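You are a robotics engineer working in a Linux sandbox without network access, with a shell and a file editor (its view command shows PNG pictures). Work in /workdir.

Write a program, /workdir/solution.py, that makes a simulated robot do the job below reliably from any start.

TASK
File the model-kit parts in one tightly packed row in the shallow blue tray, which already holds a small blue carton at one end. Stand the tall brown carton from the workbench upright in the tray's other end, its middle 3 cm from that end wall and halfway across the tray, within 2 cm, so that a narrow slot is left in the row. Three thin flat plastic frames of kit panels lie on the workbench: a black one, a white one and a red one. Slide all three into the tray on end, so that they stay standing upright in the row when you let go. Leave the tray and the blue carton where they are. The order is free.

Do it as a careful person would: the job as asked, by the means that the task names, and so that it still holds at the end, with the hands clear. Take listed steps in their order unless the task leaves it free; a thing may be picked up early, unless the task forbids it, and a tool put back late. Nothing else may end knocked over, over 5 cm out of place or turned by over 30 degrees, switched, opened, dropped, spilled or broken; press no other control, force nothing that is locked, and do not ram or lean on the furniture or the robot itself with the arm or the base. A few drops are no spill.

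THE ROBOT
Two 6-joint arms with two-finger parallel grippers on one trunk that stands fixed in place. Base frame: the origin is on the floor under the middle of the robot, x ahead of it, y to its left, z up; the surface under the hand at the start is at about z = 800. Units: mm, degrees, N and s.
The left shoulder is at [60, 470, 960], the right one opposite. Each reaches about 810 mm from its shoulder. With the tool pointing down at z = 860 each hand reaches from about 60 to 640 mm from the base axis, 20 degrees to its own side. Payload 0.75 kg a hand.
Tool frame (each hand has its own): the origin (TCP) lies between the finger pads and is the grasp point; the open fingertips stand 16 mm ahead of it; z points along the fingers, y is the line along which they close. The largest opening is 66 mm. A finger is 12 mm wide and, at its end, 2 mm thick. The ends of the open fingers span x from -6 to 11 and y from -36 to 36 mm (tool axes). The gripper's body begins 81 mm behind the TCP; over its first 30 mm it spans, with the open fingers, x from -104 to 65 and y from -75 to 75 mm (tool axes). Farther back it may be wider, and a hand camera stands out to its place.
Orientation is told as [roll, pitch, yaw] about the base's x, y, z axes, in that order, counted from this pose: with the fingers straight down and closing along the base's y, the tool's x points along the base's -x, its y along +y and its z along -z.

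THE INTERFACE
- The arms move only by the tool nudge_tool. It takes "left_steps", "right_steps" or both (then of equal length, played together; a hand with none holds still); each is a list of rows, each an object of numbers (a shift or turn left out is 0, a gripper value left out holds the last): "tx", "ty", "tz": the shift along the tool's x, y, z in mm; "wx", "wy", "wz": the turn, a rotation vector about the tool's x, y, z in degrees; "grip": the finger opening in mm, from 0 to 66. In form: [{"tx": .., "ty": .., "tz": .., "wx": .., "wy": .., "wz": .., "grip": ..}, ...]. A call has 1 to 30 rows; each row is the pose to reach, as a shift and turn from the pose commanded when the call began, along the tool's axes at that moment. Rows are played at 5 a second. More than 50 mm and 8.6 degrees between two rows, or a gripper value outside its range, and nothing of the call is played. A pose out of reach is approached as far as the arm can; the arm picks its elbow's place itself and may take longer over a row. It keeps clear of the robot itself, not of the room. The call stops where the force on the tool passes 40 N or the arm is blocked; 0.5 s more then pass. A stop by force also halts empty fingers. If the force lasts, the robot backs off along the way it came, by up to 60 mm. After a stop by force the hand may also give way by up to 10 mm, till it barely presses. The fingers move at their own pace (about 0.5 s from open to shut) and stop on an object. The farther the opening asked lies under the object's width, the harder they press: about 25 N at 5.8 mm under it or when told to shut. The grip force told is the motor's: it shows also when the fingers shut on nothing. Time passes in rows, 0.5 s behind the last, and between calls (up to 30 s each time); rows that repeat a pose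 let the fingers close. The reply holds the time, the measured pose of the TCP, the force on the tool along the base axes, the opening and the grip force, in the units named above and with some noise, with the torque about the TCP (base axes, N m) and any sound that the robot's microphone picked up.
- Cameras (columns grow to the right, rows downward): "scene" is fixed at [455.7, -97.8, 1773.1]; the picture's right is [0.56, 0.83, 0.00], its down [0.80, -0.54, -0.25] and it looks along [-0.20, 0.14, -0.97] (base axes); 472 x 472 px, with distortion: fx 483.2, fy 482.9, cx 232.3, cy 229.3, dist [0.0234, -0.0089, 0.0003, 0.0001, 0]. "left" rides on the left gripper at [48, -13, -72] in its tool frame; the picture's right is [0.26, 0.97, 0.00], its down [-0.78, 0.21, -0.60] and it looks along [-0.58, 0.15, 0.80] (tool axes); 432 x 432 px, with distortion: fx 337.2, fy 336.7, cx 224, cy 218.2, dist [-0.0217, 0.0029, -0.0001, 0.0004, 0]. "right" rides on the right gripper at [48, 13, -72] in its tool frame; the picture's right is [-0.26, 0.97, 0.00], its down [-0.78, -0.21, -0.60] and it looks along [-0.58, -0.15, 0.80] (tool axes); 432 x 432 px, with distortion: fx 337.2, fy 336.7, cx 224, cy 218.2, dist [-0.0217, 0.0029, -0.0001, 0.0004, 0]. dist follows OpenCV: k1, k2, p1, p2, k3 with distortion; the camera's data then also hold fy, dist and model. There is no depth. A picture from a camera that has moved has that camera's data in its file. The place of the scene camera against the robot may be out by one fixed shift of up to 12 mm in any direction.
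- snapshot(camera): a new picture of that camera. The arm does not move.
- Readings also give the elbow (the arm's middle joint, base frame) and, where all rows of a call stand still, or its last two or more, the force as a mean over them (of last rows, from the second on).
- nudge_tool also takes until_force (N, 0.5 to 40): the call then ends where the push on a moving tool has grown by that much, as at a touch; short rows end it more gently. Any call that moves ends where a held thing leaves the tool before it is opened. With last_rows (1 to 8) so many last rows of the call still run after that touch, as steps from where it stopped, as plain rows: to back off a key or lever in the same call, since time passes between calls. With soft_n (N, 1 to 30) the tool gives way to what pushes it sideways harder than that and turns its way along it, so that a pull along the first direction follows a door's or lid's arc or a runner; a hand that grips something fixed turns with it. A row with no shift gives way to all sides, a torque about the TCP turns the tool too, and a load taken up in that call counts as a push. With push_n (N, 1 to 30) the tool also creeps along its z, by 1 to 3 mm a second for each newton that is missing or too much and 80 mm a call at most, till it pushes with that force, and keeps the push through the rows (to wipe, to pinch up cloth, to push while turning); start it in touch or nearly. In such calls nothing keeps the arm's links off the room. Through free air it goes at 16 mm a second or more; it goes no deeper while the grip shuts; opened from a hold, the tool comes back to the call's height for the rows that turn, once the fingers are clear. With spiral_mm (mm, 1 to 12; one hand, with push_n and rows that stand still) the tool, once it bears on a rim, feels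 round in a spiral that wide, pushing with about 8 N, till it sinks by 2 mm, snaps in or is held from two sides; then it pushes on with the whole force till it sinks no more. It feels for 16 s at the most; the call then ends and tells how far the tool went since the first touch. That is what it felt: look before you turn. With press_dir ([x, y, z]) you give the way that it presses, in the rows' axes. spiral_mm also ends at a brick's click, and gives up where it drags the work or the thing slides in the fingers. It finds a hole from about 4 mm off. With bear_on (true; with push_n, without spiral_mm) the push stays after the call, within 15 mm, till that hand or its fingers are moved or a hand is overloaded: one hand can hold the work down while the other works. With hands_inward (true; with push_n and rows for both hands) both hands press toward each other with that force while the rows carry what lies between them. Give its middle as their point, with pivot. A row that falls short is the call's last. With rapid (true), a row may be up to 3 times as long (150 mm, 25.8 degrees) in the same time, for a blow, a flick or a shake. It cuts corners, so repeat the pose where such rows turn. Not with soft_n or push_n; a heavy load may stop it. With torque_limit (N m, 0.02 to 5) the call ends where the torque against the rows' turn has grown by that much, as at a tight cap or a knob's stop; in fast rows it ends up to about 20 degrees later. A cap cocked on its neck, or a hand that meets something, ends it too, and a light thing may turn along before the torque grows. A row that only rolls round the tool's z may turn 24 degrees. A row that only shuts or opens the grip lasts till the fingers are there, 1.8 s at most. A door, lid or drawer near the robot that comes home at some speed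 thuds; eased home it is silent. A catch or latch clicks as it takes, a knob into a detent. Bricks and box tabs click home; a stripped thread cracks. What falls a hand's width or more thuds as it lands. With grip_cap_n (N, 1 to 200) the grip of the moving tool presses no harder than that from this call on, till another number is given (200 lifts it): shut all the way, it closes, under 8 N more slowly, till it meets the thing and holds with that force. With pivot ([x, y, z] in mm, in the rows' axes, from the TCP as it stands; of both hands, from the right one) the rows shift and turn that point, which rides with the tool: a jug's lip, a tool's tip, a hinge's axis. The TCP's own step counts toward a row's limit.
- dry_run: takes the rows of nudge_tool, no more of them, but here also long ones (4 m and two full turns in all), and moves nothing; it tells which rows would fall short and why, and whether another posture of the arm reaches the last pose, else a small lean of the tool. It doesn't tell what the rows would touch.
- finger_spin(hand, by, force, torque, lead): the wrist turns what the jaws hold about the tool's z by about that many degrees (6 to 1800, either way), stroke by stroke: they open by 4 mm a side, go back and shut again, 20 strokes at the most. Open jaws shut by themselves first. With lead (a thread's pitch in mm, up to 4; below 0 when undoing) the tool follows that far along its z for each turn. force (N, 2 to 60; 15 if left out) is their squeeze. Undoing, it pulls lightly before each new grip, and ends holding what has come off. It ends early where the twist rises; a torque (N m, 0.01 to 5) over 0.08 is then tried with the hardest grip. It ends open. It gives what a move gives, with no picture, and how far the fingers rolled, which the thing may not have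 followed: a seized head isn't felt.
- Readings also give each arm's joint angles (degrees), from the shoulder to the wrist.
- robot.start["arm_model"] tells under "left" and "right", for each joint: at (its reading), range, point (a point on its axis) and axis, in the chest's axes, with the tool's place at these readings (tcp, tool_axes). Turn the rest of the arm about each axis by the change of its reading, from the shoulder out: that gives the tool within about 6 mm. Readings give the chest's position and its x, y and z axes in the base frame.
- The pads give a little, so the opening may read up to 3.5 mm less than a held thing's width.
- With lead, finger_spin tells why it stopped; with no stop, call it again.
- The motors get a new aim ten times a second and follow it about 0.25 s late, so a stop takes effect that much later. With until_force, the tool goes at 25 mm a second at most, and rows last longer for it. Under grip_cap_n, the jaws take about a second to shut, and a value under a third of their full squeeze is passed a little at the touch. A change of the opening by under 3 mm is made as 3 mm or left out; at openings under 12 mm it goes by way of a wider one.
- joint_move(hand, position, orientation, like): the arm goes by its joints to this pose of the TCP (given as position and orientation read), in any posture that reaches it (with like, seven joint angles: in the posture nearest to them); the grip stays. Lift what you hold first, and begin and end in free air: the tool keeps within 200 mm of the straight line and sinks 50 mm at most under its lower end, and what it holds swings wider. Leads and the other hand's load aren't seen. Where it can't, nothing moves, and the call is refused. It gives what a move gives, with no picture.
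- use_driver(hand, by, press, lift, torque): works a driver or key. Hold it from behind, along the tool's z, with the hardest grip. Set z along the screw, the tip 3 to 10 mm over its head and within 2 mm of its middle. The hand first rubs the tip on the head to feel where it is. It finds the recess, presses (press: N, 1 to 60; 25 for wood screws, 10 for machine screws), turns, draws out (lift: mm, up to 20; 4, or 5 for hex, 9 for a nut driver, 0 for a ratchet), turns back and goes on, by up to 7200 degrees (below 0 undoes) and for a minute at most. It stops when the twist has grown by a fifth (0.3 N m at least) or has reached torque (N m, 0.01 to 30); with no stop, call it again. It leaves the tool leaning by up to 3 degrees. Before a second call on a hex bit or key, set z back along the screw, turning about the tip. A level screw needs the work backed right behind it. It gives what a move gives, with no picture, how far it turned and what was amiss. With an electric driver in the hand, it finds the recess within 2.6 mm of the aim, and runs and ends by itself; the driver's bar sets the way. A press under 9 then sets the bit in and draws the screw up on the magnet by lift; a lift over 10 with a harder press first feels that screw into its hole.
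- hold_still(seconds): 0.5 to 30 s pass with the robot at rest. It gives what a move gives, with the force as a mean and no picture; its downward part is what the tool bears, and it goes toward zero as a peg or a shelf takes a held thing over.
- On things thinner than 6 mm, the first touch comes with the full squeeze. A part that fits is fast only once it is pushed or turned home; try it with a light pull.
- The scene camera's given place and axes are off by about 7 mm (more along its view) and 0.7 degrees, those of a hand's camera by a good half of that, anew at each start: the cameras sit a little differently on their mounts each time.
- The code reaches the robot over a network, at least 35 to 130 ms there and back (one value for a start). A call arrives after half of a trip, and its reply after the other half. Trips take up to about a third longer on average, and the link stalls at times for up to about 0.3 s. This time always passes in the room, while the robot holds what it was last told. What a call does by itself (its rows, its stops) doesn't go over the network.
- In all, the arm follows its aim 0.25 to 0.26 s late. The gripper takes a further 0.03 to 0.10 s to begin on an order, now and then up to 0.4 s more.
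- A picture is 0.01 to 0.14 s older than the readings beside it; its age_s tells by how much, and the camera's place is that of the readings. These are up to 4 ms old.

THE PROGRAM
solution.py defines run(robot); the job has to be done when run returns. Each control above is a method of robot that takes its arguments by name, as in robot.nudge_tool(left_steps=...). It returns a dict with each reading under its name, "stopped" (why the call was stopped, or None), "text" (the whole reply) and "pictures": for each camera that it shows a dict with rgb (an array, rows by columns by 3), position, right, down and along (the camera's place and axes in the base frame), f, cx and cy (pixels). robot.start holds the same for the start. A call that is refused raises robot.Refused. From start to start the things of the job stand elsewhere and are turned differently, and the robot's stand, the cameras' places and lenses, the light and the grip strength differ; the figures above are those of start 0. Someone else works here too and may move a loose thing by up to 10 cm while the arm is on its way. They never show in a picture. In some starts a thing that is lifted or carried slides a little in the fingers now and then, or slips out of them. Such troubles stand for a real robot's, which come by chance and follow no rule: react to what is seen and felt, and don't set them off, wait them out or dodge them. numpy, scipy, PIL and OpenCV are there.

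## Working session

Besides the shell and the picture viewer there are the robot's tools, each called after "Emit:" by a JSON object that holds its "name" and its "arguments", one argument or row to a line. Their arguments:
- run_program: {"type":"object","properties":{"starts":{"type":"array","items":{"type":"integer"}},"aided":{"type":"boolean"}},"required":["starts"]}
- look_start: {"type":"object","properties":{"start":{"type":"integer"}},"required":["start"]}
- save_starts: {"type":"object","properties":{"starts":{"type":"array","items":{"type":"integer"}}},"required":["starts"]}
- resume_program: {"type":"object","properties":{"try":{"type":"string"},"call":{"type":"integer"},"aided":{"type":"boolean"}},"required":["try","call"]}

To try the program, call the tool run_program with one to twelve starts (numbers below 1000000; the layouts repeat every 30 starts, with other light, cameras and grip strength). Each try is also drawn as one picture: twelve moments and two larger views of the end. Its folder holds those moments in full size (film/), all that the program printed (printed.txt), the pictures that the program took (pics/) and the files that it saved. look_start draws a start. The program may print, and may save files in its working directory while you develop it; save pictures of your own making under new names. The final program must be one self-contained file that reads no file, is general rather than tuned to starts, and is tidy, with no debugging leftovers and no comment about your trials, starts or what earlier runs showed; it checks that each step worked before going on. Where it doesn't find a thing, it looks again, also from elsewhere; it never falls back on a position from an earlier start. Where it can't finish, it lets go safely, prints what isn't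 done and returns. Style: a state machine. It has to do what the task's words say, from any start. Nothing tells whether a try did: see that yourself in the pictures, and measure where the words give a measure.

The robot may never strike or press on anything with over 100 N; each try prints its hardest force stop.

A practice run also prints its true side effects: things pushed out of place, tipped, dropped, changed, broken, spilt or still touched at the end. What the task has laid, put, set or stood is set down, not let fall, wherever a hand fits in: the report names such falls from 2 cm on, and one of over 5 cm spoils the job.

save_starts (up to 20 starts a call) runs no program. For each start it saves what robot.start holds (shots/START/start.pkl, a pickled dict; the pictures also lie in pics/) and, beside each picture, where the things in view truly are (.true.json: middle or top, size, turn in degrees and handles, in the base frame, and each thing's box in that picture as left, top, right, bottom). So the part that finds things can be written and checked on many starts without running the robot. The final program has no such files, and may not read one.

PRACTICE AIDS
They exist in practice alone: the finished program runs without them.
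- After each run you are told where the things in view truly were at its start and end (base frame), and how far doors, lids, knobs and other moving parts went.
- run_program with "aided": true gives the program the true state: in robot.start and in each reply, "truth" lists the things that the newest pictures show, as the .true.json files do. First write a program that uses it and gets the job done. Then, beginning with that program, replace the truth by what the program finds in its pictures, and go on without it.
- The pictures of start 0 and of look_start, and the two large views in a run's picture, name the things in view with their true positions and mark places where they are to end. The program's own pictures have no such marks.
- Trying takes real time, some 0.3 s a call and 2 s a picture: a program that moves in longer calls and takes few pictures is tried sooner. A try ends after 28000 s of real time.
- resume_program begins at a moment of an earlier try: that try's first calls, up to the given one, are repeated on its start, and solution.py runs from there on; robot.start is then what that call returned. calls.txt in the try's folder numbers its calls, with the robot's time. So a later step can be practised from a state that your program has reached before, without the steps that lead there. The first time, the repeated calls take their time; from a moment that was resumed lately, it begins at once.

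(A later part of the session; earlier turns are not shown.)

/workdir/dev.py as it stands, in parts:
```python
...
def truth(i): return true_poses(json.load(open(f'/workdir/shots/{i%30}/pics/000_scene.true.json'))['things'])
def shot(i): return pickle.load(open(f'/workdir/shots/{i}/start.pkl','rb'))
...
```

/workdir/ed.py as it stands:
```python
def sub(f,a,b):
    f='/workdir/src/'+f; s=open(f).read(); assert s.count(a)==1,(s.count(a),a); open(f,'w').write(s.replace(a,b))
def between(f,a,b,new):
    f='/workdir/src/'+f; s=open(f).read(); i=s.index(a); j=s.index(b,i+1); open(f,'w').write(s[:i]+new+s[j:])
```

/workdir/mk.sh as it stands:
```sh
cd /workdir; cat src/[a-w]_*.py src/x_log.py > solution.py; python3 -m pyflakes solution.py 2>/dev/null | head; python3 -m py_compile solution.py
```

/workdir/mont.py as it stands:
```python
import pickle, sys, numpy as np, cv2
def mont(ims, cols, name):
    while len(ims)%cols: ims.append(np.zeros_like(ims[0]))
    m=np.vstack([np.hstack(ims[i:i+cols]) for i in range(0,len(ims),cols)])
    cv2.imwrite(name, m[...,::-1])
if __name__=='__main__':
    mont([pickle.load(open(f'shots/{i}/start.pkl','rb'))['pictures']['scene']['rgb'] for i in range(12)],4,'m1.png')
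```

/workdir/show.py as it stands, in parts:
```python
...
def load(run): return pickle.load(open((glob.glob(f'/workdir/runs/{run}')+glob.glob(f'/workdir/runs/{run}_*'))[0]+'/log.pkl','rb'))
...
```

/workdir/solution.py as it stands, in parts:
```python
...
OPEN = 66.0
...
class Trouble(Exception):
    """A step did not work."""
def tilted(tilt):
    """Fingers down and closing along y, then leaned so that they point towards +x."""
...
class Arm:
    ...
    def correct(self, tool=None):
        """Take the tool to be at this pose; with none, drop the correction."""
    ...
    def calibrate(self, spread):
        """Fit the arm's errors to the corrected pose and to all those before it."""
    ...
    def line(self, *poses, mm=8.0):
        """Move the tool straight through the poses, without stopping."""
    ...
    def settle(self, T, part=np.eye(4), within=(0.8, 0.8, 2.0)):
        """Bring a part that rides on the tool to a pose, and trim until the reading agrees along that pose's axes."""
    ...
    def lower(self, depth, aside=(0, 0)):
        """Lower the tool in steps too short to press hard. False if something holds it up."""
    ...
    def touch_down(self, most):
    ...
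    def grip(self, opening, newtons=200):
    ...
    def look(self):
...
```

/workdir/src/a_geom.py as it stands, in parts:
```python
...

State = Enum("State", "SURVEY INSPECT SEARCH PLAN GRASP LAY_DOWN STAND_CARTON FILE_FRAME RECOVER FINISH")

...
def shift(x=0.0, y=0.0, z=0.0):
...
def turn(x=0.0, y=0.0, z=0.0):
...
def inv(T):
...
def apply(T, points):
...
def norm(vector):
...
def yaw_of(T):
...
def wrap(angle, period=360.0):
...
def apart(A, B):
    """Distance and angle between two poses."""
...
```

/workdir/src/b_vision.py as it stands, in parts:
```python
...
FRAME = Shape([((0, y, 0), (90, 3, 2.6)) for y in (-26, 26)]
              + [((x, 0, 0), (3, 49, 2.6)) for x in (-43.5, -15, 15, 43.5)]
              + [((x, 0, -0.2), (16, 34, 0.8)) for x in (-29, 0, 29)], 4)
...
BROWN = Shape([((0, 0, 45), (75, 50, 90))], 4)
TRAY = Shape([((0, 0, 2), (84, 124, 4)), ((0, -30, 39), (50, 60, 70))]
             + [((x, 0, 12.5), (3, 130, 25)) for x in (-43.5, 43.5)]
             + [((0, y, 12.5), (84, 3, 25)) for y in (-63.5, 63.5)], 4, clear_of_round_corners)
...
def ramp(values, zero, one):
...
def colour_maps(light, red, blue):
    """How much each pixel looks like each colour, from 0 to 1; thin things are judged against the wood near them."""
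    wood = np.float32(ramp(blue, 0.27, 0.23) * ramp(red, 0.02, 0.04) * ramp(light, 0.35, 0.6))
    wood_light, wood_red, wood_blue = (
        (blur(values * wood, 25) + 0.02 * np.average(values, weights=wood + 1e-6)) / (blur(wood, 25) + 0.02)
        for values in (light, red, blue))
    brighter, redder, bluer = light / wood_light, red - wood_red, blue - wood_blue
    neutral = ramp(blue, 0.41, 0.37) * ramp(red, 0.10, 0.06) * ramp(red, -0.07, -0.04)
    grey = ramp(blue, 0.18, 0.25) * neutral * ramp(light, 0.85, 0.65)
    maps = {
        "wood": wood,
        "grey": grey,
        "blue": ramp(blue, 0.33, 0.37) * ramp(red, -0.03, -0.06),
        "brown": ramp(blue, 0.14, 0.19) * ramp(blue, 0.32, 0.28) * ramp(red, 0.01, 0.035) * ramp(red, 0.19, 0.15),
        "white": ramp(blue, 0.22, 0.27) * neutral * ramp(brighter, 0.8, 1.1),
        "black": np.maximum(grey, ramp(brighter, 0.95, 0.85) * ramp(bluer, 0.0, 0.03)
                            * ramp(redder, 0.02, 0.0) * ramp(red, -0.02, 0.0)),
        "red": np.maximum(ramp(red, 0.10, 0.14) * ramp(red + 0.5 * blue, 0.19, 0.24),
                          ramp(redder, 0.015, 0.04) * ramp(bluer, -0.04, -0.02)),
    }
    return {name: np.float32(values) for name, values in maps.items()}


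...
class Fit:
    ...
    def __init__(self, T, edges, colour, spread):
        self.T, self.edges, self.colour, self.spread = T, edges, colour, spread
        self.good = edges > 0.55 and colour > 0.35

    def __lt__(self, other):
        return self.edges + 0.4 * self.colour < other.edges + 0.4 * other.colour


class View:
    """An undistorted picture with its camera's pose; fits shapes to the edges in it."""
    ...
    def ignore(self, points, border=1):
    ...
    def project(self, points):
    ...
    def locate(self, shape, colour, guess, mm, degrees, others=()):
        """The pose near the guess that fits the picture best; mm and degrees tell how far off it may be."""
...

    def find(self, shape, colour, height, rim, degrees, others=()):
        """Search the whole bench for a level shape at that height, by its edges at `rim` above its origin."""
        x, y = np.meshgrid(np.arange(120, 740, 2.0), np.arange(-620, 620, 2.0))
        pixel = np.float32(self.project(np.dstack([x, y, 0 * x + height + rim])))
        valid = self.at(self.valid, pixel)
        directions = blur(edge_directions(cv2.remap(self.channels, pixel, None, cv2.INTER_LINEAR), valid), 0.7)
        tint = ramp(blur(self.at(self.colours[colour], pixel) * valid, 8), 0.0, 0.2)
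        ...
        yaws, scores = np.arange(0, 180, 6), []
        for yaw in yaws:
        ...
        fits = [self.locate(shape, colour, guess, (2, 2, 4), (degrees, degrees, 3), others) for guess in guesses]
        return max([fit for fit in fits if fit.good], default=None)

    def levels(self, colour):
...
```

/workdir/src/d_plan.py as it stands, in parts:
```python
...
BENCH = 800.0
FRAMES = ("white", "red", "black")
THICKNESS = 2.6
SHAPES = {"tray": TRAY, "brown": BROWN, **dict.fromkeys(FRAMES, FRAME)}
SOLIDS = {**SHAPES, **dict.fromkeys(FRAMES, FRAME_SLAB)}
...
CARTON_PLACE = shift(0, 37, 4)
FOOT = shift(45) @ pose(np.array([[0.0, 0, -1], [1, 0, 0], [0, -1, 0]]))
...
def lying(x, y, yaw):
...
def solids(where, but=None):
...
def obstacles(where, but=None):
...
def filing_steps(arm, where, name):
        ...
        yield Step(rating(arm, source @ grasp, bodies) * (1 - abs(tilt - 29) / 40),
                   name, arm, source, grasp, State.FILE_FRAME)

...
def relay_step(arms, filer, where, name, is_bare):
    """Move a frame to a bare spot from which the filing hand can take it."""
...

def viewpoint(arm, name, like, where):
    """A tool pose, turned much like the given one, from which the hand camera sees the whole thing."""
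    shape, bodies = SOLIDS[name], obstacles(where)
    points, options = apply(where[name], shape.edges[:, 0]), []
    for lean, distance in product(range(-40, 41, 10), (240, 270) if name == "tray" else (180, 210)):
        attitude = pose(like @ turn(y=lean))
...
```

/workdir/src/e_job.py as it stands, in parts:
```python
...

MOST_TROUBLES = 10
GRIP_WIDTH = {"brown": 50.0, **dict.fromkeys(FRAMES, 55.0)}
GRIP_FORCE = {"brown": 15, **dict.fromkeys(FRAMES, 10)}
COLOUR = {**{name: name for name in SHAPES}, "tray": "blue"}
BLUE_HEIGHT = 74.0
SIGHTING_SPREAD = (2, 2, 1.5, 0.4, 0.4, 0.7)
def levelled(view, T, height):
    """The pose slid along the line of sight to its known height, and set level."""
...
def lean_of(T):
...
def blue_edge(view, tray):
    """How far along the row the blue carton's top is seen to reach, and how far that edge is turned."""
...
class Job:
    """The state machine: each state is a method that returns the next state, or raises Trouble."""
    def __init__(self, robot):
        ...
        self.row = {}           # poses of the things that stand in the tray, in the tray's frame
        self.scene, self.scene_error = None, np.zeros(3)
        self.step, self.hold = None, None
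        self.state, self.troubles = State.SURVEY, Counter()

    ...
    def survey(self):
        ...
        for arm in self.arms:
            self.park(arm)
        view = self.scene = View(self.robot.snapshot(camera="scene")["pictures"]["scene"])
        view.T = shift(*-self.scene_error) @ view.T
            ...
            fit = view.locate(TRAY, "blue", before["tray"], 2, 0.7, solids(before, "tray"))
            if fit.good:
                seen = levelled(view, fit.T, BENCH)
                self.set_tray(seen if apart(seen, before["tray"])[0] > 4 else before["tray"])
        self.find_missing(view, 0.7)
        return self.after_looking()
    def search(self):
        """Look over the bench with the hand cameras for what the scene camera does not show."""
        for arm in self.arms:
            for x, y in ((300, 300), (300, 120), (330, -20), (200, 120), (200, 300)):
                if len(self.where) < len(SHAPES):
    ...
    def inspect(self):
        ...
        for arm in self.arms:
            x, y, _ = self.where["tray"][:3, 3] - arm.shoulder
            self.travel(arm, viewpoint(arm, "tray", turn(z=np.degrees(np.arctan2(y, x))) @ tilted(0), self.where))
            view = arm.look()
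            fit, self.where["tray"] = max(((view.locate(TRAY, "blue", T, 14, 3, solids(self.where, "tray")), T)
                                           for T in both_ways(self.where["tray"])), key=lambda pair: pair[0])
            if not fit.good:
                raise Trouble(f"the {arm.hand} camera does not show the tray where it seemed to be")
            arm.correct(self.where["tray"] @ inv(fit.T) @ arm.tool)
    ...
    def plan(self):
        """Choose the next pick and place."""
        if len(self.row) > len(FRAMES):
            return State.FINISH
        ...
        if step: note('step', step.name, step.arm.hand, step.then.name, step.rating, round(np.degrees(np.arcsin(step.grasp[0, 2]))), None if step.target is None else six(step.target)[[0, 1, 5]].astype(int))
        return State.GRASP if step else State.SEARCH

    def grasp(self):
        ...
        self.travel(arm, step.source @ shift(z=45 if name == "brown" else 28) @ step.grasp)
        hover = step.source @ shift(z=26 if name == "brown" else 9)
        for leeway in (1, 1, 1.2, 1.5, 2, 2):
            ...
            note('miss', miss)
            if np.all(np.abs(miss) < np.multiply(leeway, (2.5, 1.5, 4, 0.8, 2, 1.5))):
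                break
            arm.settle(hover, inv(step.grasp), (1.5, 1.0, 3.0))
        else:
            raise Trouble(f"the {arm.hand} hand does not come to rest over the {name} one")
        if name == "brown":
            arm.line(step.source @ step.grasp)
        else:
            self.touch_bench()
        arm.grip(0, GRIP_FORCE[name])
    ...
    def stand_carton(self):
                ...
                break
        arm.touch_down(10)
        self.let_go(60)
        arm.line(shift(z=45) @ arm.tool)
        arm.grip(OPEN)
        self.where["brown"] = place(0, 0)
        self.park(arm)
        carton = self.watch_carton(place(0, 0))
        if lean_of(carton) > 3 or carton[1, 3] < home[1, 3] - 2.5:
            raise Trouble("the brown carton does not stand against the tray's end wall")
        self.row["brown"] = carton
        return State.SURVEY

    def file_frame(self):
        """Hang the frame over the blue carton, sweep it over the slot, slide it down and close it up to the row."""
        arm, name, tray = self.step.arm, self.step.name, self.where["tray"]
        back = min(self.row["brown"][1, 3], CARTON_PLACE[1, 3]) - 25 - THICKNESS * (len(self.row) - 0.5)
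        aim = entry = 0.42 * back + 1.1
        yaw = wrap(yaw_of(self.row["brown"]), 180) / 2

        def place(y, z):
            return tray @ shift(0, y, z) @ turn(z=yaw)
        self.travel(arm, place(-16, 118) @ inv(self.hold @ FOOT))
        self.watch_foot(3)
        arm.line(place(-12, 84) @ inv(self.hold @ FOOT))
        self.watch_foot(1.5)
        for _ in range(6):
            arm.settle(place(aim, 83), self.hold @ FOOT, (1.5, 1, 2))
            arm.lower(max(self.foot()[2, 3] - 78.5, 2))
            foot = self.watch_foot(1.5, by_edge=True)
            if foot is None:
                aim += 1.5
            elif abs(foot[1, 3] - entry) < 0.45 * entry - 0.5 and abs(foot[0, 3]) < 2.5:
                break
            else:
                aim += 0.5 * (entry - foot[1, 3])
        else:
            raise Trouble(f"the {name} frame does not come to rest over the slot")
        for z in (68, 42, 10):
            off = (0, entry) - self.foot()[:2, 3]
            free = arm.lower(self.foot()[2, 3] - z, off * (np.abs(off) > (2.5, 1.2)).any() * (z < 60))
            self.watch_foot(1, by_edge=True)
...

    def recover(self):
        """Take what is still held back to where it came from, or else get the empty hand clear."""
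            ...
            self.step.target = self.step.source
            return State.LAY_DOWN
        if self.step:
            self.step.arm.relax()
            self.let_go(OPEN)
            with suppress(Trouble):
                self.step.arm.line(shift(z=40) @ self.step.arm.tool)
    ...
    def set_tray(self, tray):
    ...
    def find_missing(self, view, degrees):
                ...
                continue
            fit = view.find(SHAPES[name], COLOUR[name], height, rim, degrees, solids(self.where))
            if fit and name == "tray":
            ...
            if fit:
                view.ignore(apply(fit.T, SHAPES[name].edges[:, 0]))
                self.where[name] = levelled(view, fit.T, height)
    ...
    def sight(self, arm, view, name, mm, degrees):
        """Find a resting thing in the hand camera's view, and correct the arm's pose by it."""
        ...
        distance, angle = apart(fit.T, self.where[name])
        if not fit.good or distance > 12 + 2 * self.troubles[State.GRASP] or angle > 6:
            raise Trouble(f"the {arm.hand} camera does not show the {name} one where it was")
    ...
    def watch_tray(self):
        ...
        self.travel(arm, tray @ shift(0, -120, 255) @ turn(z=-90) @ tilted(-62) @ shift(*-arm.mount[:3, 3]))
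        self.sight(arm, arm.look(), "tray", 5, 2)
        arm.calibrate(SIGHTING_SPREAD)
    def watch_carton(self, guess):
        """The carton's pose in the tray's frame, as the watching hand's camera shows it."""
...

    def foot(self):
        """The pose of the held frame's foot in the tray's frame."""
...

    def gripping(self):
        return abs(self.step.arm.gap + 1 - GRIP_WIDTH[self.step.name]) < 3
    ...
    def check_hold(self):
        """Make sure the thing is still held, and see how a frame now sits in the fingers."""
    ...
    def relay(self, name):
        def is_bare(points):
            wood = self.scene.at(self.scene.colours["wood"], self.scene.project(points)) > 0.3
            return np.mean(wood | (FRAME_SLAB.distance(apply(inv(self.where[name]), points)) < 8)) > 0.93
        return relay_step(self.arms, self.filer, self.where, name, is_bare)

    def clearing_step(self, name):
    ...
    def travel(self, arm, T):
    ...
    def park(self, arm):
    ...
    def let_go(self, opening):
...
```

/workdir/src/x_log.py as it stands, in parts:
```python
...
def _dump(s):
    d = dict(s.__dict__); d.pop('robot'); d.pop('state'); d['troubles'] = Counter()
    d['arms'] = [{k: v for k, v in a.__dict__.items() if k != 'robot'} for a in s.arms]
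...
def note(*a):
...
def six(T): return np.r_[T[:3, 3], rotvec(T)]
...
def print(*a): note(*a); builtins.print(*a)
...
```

View /workdir/m1.png

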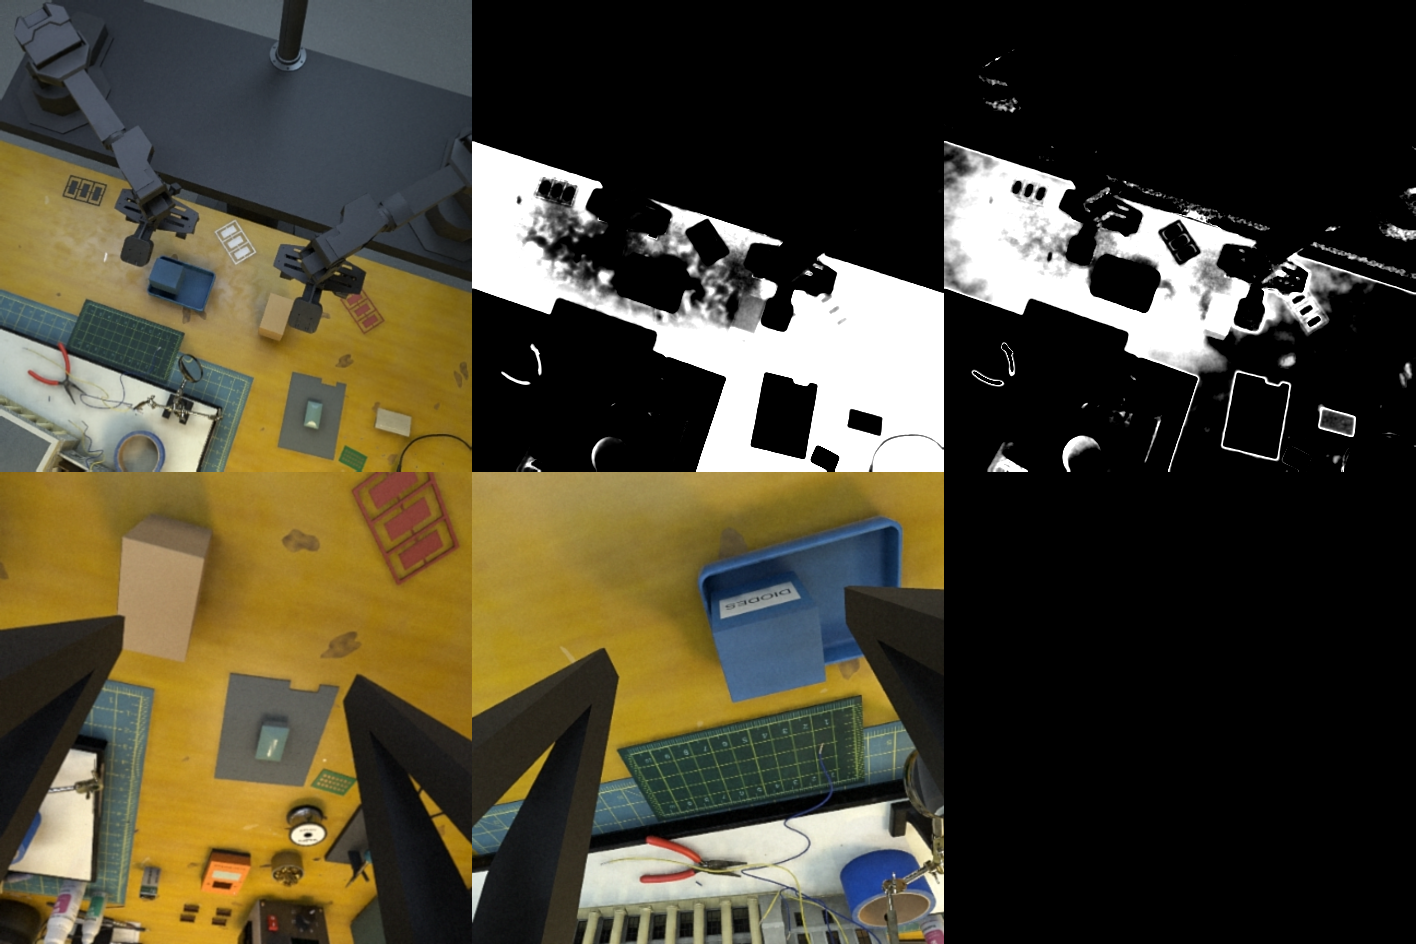

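```bash
cd /workdir && python - <<'E'
from ed import *
sub('b_vision.py', '''        "wood": wood,
''', '''        "bench": ramp(blue, 0.33, 0.30) * ramp(red, 0.01, 0.03) * ramp(light, 0.3, 0.5),
''')
sub('b_vision.py', '''        return max([fit for fit in fits if fit.good], default=None)
''', '''        merits = [fit.merit + 0.4 * self.bench_around(shape, fit.T) for fit in fits]
        plausible = [(merit, fit) for merit, fit in zip(merits, fits) if merit > 1.15 and fit.colour > 0.35]
        return max(plausible)[1] if plausible else None

    def bench_around(self, shape, T):
        """The share of bare bench in a narrow band around the shape."""
        hull, band = cv2.convexHull(np.int32(self.project(apply(T, shape.edges[:, 0])))), np.zeros_like(self.valid)
        cv2.polylines(band, [hull], True, 1, 13)
        cv2.polylines(band, [hull], True, 0, 5)
        cv2.fillConvexPoly(band, hull, 0)
        return np.average(self.colours["bench"], weights=band * self.valid + 1e-6)
''')
sub('b_vision.py', '''        self.good = edges > 0.55 and colour > 0.35

    def __lt__(self, other):
        return self.edges + 0.4 * self.colour < other.edges + 0.4 * other.colour
''','''        self.good, self.merit = edges > 0.55 and colour > 0.35, edges + 0.4 * colour

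    def __lt__(self, other):
        return self.merit < other.merit
''')
sub('e_job.py','self.scene.colours["wood"]','self.scene.colours["bench"]')
E
cat > t_cand.py <<'E'
from dev import *
_loc=View.locate; C=[]
def loc(s,shape,colour,*a,**k):
    f=_loc(s,shape,colour,*a,**k); f.m=f.merit+.4*s.bench_around(shape,f.T); C.append((colour,f)); return f
View.locate=loc
for i in eval(sys.argv[1]):
    st=shot(i); j=Job.__new__(Job); j.where={}; j.row={}; C.clear()
    j.find_missing(View(st['pictures']['scene']),0.7); t=truth(i); o=''
    for n in SHAPES:
        fs=[f for c,f in C if c==COLOUR[n] and f.colour>.35]
        ok=lambda f: norm(f.T[:2,3]-t[n][:2,3])<22
        a=max([f.m for f in fs if ok(f)],default=0); b=max([f.m for f in fs if norm(f.T[:2,3]-t[n][:2,3])>50],default=0)
        o+=f' {n} {a:.2f} ({b:.2f})'
    print('%2d'%i,o.replace('(0.00)','      ').replace('0.00',' -  '),flush=True)
E
export OMP_NUM_THREADS=1; (python t_cand.py 'range(20)' > o1.txt &  python t_cand.py 'range(20,40)' > o2.txt; wait); cat o1.txt o2.txt
```

```text
 0  tray 1.29        brown 1.72        white 1.73        red 1.64        black 1.77       
 1  tray 1.27 (1.02) brown 1.54        white 1.65        red 1.70        black 1.62       
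 2  tray 1.43        brown 1.59        white 1.75        red 1.74        black 1.69       
 3  tray 1.49        brown 1.65 (0.85) white 1.68        red 1.78        black 1.65       
 4  tray  -   (0.94) brown  -          white 1.34        red  -          black  -         
 5  tray 1.56        brown 1.70 (1.30) white 1.61        red 1.43        black 1.60       
 6  tray 1.33 (0.84) brown 1.33        white  -   (0.66) red 1.74        black 1.45       
 7  tray 1.55        brown 1.47        white 1.79        red 1.45        black 1.78       
 8  tray 1.49        brown 1.38 (1.20) white 1.70        red 1.59        black 1.79       
 9  tray 1.57        brown 1.47        white 1.77        red 1.76        black 1.62       
10  tray  -          brown  -          white  -          red  -          black  -         
11  tray 1.38        brown  -   (0.94) white 1.78        red 0.99 (1.00) black 1.74       
12  tray 1.63        brown 1.71        white 1.71        red 1.75        black 1.76       
13  tray 1.49        brown  -          white 1.76        red 1.61        black 1.64       
14  tray 1.57        brown 1.62        white 1.67        red 1.76        black 1.79       
15  tray 1.54        brown 1.76        white 1.74        red 1.71        black 1.58       
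16  tray 1.65        brown 1.62 (1.26) white 1.70        red 1.78        black 1.46       
17  tray 1.54        brown 1.74        white 1.79        red 1.75        black 1.78       
18  tray 1.59        brown 1.60        white 1.75 (0.75) red 1.75        black 1.60       
19  tray 1.67        brown 1.67        white 1.68        red 1.76        black 1.76       
20  tray 1.20        brown 1.57 (1.13) white 1.75        red  -          black 1.79       
21  tray 1.30        brown 1.54        white 1.67        red 1.35        black 1.69       
22  tray 1.39        brown 1.26        white 1.75        red 1.77        black 1.71       
23  tray 1.62        brown 1.60        white 1.72        red 1.60        black 1.70       
24  tray 1.29        brown 1.37        white 1.77        red 1.75        black 1.70       
25  tray 1.25        brown 1.74        white 1.53        red 1.75        black 1.57       
26  tray 1.42        brown 1.29 (0.93) white 1.79        red 1.74        black 1.61       
27  tray 1.51        brown 1.71 (1.33) white 1.29 (0.68) red 1.50        black 1.57       
28  tray  -   (1.07) brown  -          white  -          red 1.11        black 1.78       
29  tray 1.29 (0.98) brown 1.72        white 1.73        red 1.76        black 1.68       
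30  tray 1.60        brown 1.69        white 1.79        red 1.74        black 1.70       
31  tray 1.50        brown  -          white 1.33        red  -          black 1.56       
32  tray 1.55 (0.97) brown 1.70        white 1.75        red 1.51        black 1.73       
33  tray 1.49 (0.90) brown 1.75        white 1.69        red  -          black 1.69       
34  tray 1.62        brown 1.67 (1.17) white 1.79        red 1.74        black 1.60       
35  tray 1.41        brown 1.63        white 1.73        red 1.62        black 1.78       
36  tray 1.11 (1.10) brown 1.74        white 1.72        red 1.69        black 1.52       
37  tray 1.62        brown 1.52        white 1.78        red 1.51        black 1.79       
38  tray  -   (0.92) brown 1.17 (0.81) white 1.69        red 1.74        black 1.69       
39  tray 1.58        brown 1.66        white 1.70        red 1.72        black 1.78       
```

```bash
cd /workdir && python - <<'E'
from ed import *
sub('a_geom.py','''State = Enum("State", "SURVEY INSPECT SEARCH PLAN GRASP LAY_DOWN STAND_CARTON FILE_FRAME RECOVER FINISH")''',
'''State = Enum("State", "SURVEY SEARCH INSPECT PLAN APPROACH GRASP LAY_DOWN STAND_CARTON RELEASE_CARTON "
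                      "OFFER_FRAME SLIDE_FRAME RELEASE_FRAME RECOVER FINISH")''')
sub('d_plan.py','State.FILE_FRAME','State.OFFER_FRAME')
sub('d_plan.py','def viewpoint(arm, name, like, where):','def viewpoint(arm, name, where, nearest, like=None):')
sub('d_plan.py','''    """A tool pose, turned much like the given one, from which the hand camera sees the whole thing."""
    shape, bodies = SOLIDS[name], obstacles(where)
''','''    """A tool pose from which the hand camera sees the whole thing; turned much like a given one, if any."""
    if like is None:
        x, y, _ = where[name][:3, 3] - arm.shoulder
        like = turn(z=np.degrees(np.arctan2(y, x))) @ tilted(0)
    shape, bodies = SOLIDS[name], obstacles(where)
''')
sub('d_plan.py','(240, 270) if name == "tray" else (180, 210)','(nearest, nearest + 30)')

sub('b_vision.py','def find(self, shape, colour, height, rim, degrees, others=()):','def find(self, shape, colour, height, rim, degrees, others, doubted):')
sub('b_vision.py','''        merits = [fit.merit + 0.4 * self.bench_around(shape, fit.T) for fit in fits]
''','''        merits = [fit.merit + 0.4 * self.bench_around(shape, fit.T)
                  - 0.2 * sum(apart(fit.T, T)[0] < 20 for T in doubted) for fit in fits]
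''')

sub('e_job.py','MOST_TROUBLES = 10\n','MOST_TROUBLES = 12\nMOST_PICKS = 22\n')
sub('e_job.py','''        self.scene, self.scene_error = None, np.zeros(3)
''','''        self.doubted = {name: [] for name in SHAPES}        # places where a close look did not show the thing
        self.scene, self.scene_error = None, np.zeros(3)
''')
sub('e_job.py','self.state, self.troubles = State.SURVEY, Counter()','self.state, self.troubles, self.picks = State.SURVEY, Counter(), Counter()')
sub('e_job.py','''            if fit.good:
                seen = levelled(view, fit.T, BENCH)
                self.set_tray(seen if apart(seen, before["tray"])[0] > 4 else before["tray"])
''','''            if fit.colour > 0.5:
                seen = levelled(view, fit.T, BENCH)
                self.set_tray(seen if fit.good and apart(seen, before["tray"])[0] > 6 else before["tray"])
''')
between('e_job.py','            for x, y in ((300, 300)','            self.park(arm)','''            for x, y in ((280, 360), (280, 120), (480, 100), (480, 330)):
                missing = [name for name in SHAPES if name not in self.where]
                if missing:
                    spot = {missing[-1]: lying(x, np.sign(arm.shoulder[1]) * y, 0)}
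                    self.travel(arm, viewpoint(arm, missing[-1], {**self.where, **spot}, 340))
                    self.find_missing(arm.look(), 0.7 if self.filer else 2.5)
''')
sub('e_job.py','''            x, y, _ = self.where["tray"][:3, 3] - arm.shoulder
            self.travel(arm, viewpoint(arm, "tray", turn(z=np.degrees(np.arctan2(y, x))) @ tilted(0), self.where))
''','''            self.travel(arm, viewpoint(arm, "tray", self.where, 240))
''')
sub('e_job.py','''            if not fit.good:
                raise Trouble(f"the {arm.hand} camera does not show the tray where it seemed''','''            if not fit.good or fit.merit < 0.95:
                self.doubted["tray"].append(self.where["tray"])
                raise Trouble(f"the {arm.hand} camera does not show the tray where it seemed''')
sub('e_job.py','if len(self.row) > len(FRAMES):','if len(self.row) > len(FRAMES) or sum(self.picks.values()) >= MOST_PICKS:')
between('e_job.py','        return State.GRASP if step else','        hover = step.source','''        return State.APPROACH if step else State.SEARCH

    def approach(self):
        """Bring the open fingers just over the thing, under the hand camera's guidance."""
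        step, arm, name = self.step, self.step.arm, self.step.name
        self.picks[name, step.then] += 1
        if step.then is State.STAND_CARTON:
            self.watch_tray()
        self.travel(arm, viewpoint(arm, name, self.where, 180, step.source @ step.grasp))
        self.doubted[name].append(self.where[name])
        self.sight(arm, arm.look(), name, 6, 1.5)
        self.doubted[name].clear()
        arm.calibrate(SIGHTING_SPREAD)
        self.travel(arm, step.source @ shift(z=45 if name == "brown" else 28) @ step.grasp)
''')
between('e_job.py','            if np.all(np.abs(miss) < np.multiply(leeway','        if name == "brown":\n            arm.line(step.source @ step.grasp)','''            if np.all(np.abs(miss) < np.multiply(leeway, (2.5, 1.5, 4, 0.8, 2, 1.5))):
                return State.GRASP
            arm.settle(hover, inv(step.grasp), (1.5, 1.0, 3.0))
        raise Trouble(f"the {arm.hand} hand does not come to rest over the {name} one")

    def grasp(self):
        """Grip the thing and lift it."""
        step, arm, name = self.step, self.step.arm, self.step.name
''')
between('e_job.py','        arm.touch_down(10)','    def recover','''        arm.touch_down(10)
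        return State.RELEASE_CARTON

    def release_carton(self):
        """Let go of the carton and see that it stands where it should."""
        arm = self.step.arm
        self.let_go(60)
        arm.line(shift(z=45) @ arm.tool)
        arm.grip(OPEN)
        self.where["brown"] = self.where["tray"] @ CARTON_PLACE
        self.park(arm)
        carton = self.watch_carton(self.where["brown"])
        if lean_of(carton) > 3 or carton[1, 3] < CARTON_PLACE[1, 3] - 2.5:
            raise Trouble("the brown carton does not stand against the tray's end wall")
        self.row["brown"] = carton
        return State.SURVEY

    def offer_frame(self):
        """Hang the frame over the blue carton and sweep it over the slot, which pushes leaning frames upright."""
        arm = self.step.arm
        aim = entry = 0.42 * self.slot_width() + 0.6
        self.travel(arm, self.in_slot(-16, 118) @ inv(self.hold @ FOOT))
        self.watch_foot(4)
        arm.line(self.in_slot(-12, 84) @ inv(self.hold @ FOOT))
        self.watch_foot(1.5)
        for _ in range(6):
            arm.settle(self.in_slot(aim, 83), self.hold @ FOOT, (1.5, 1, 2))
            arm.lower(max(self.foot()[2] - 78.5, 2))
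            if not self.watch_foot(1.5, by_edge=True):
                aim += 1.5
            elif np.all(np.abs(self.foot()[:2] - (0, entry)) < (2.5, 0.45 * entry - 0.5)):
                return State.SLIDE_FRAME
            else:
                aim += 0.5 * (entry - self.foot()[1])
        raise Trouble(f"the {self.step.name} frame does not come to rest over the slot")

    def slide_frame(self):
        """Slide the frame down along the blue carton, clear of the other frames' bars, and close it up to the row."""
        arm, catches = self.step.arm, 0
        arm.lower(self.foot()[2] - 70)
        for _ in range(30):
            if not self.gripping():
                return State.RELEASE_FRAME
            self.watch_foot(1, by_edge=True)
            x, y, z = self.foot()
            if z < 12:
                arm.line(self.in_slot(self.slot_width() - 2.1, 9) @ inv(self.hold @ FOOT), mm=2)
                arm.lower(self.foot()[2] - 4)
                return State.RELEASE_FRAME
            if y < 0 or catches > 5:
                break
            off = np.array([x, y - max(0.3 * self.slot_width() + 0.6 - 0.4 * catches, 1.5), 0])
            if z > BLUE_HEIGHT - 1.5:
                free = arm.lower(z - 70)
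            elif np.any(np.abs(off) > (1.6, 0.14 * self.slot_width(), 1)):
                free = arm.lower(min(5, z - 9), -(self.where["tray"][:3, :3] @ off)[:2])
            else:
                free = arm.lower(min(22, z - 9))
            if not free or self.foot()[2] > z - 1:
                catches += 1
                note('CATCH')
                arm.line(shift(z=3) @ arm.tool, mm=2)
        raise Trouble(f"the {self.step.name} frame is held up on its way down")

    def release_frame(self):
        """Let go of the frame, draw the fingers back, and see that it stands in the slot."""
        arm, name, tray = self.step.arm, self.step.name, self.where["tray"]
        x, y, _ = self.foot()
        self.let_go(59)
        arm.line(shift(*-8 * tray[:3, 1]) @ shift(z=3) @ arm.tool, mm=4)
        arm.grip(OPEN)
        arm.line(shift(*-22 * tray[:3, 1]) @ shift(z=34) @ arm.tool)
        view = arm.look()
        self.sight(arm, view, "tray", 2, 0.3)
        fit = max(view.locate(FRAME, name, self.in_slot(y, 4) @ shift(x) @ turn(x=lean) @ inv(FOOT), 1.5, 1,
                              [(TRAY, tray), (BROWN, self.where["brown"])]) for lean in (0, 3, 6))
        foot = inv(tray) @ fit.T @ FOOT
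        note('filed', six(foot))
        if fit.edges < 0.55 or foot[2, 3] > 9 or lean_of(foot) > 12:
            raise Trouble(f"the {name} frame does not stand in the slot")
        self.row[name] = inv(tray) @ fit.T
        self.set_tray(tray)
        return State.SURVEY

''')
sub('e_job.py','fit = view.find(SHAPES[name], COLOUR[name], height, rim, degrees, solids(self.where))','fit = view.find(SHAPES[name], COLOUR[name], height, rim, degrees, solids(self.where), self.doubted[name])')
sub('e_job.py','view.ignore(apply(fit.T, SHAPES[name].edges[:, 0]))','view.ignore(apply(fit.T, SHAPES[name].edges[:, 0]), 7 if name == "tray" else 1)')
sub('e_job.py','distance > 12 + 2 * self.troubles[State.GRASP] or angle > 6','distance > 6 + 3 * mm or angle > 6')
sub('e_job.py','self.sight(arm, arm.look(), "tray", 5, 2)','self.sight(arm, arm.look(), "tray", 8, 2)')
between('e_job.py','    def foot(self):','    def gripping','''    def slot_width(self):
        return min(self.row["brown"][1, 3], CARTON_PLACE[1, 3]) - 25 - THICKNESS * (len(self.row) - 1)

    def in_slot(self, y, z):
        """A pose for a frame's foot, y from the blue carton and in line with the last thing in the row."""
        x = np.clip([*self.row.values()][-1][0, 3], -4, 4)
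        return self.where["tray"] @ shift(x, y, z) @ turn(z=wrap(yaw_of(self.row["brown"]), 180) / 2)

    def foot(self):
        """Where the held frame's foot is: across the row, along it from the blue carton, and above the bench."""
        return (inv(self.in_slot(0, 0)) @ self.step.arm.tool @ self.hold @ FOOT)[:3, 3]

    def watch_foot(self, mm, by_edge=False):
        """Measure the foot against the tray, or finely against the blue carton's edge (False if it hides that)."""
        arm, tray = self.step.arm, self.where["tray"]
        view = self.check_hold()
        self.sight(arm, view, "tray", mm, (0.03, 0.1, 0.5))
        if by_edge:
            edge, turned = blue_edge(view, tray)
            eye, sole = apply(inv(tray), view.T[:3, 3]), self.foot() - (0, THICKNESS / 2, 0)
            covered = sole[1] + max(sole[2] - BLUE_HEIGHT, 0) * (sole[1] - eye[1]) / (eye[2] - sole[2])
            note('edge', edge, turned, covered)
            if edge > covered - 0.8 or abs(edge) > 5:
                note('foot?', self.foot())
                return False
            arm.correct(shift(*-edge * tray[:3, 1]) @ arm.tool)
        note('foot', six(inv(self.in_slot(0, 0)) @ self.step.arm.tool @ self.hold @ FOOT))
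        return True

''')
sub('e_job.py','''        return relay_step(self.arms, self.filer, self.where, name, is_bare)
''','''        step = relay_step(self.arms, self.filer, self.where, name, is_bare)
        return step and replace(step, rating=step.rating * 0.7 ** self.picks[name, State.LAY_DOWN])
''')
sub('x_log.py',"d['troubles'] = Counter()","d['troubles'] = Counter(); d['picks'] = Counter()")
E
sh mk.sh; grep -n 'FILE_FRAME\|self.foot()\[' solution.py
```

```text
1092:            arm.lower(max(self.foot()[2] - 78.5, 2))
1095:            elif np.all(np.abs(self.foot()[:2] - (0, entry)) < (2.5, 0.45 * entry - 0.5)):
1098:                aim += 0.5 * (entry - self.foot()[1])
1104:        arm.lower(self.foot()[2] - 70)
1112:                arm.lower(self.foot()[2] - 4)
1123:            if not free or self.foot()[2] > z - 1:
```

```bash
cd /workdir && python - <<'E'
from ed import *
sub('e_job.py','''            if not self.gripping():
                return State.RELEASE_FRAME
''','')
sub('e_job.py','''            return State.LAY_DOWN
        if self.step:
''','''            return State.LAY_DOWN
        if self.hold is not None and self.step.then is State.OFFER_FRAME and norm(self.foot()[:2]) < 12:
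            return State.RELEASE_FRAME      # it may have slid home by itself
        if self.step:
''')
E
sh mk.sh; cat > summ.py <<'E'
# summ.py RUNPREFIX : troubles, catches, time and final truth per start
from show import *
import re,os
for d in sorted(glob.glob(f'/workdir/runs/{sys.argv[1]}_start*'),key=lambda d:int(re.search(r'start(\d+)',d)[1])):
    if not os.path.exists(d+'/log.pkl'): continue
    L=pickle.load(open(d+'/log.pkl','rb')); k=-1; o=[]; t=0; steps=''
    for e in L:
        if e[0]=='call':
            k+=e[1]=='snapshot'; t=e[3].get('time',t); n=e[4]
        if e[0]=='note':
            if re.match(r'[A-Z_]+:|CATCH|Not done|The row',e[1]) or 'Error' in e[1]: o.append(f'#{k}c{n} '+e[1][-110:])
            if e[1].startswith('step'): w=e[1].split(); steps+=f' {w[1][:2]}{w[2][0].upper()}{w[3][0].lower()}'
    print(d.split('/')[-1],f'{n} calls {k} pics {t:.0f}s |',steps,'\n    ','\n     '.join(o))
E
```

```text
(no output)
```

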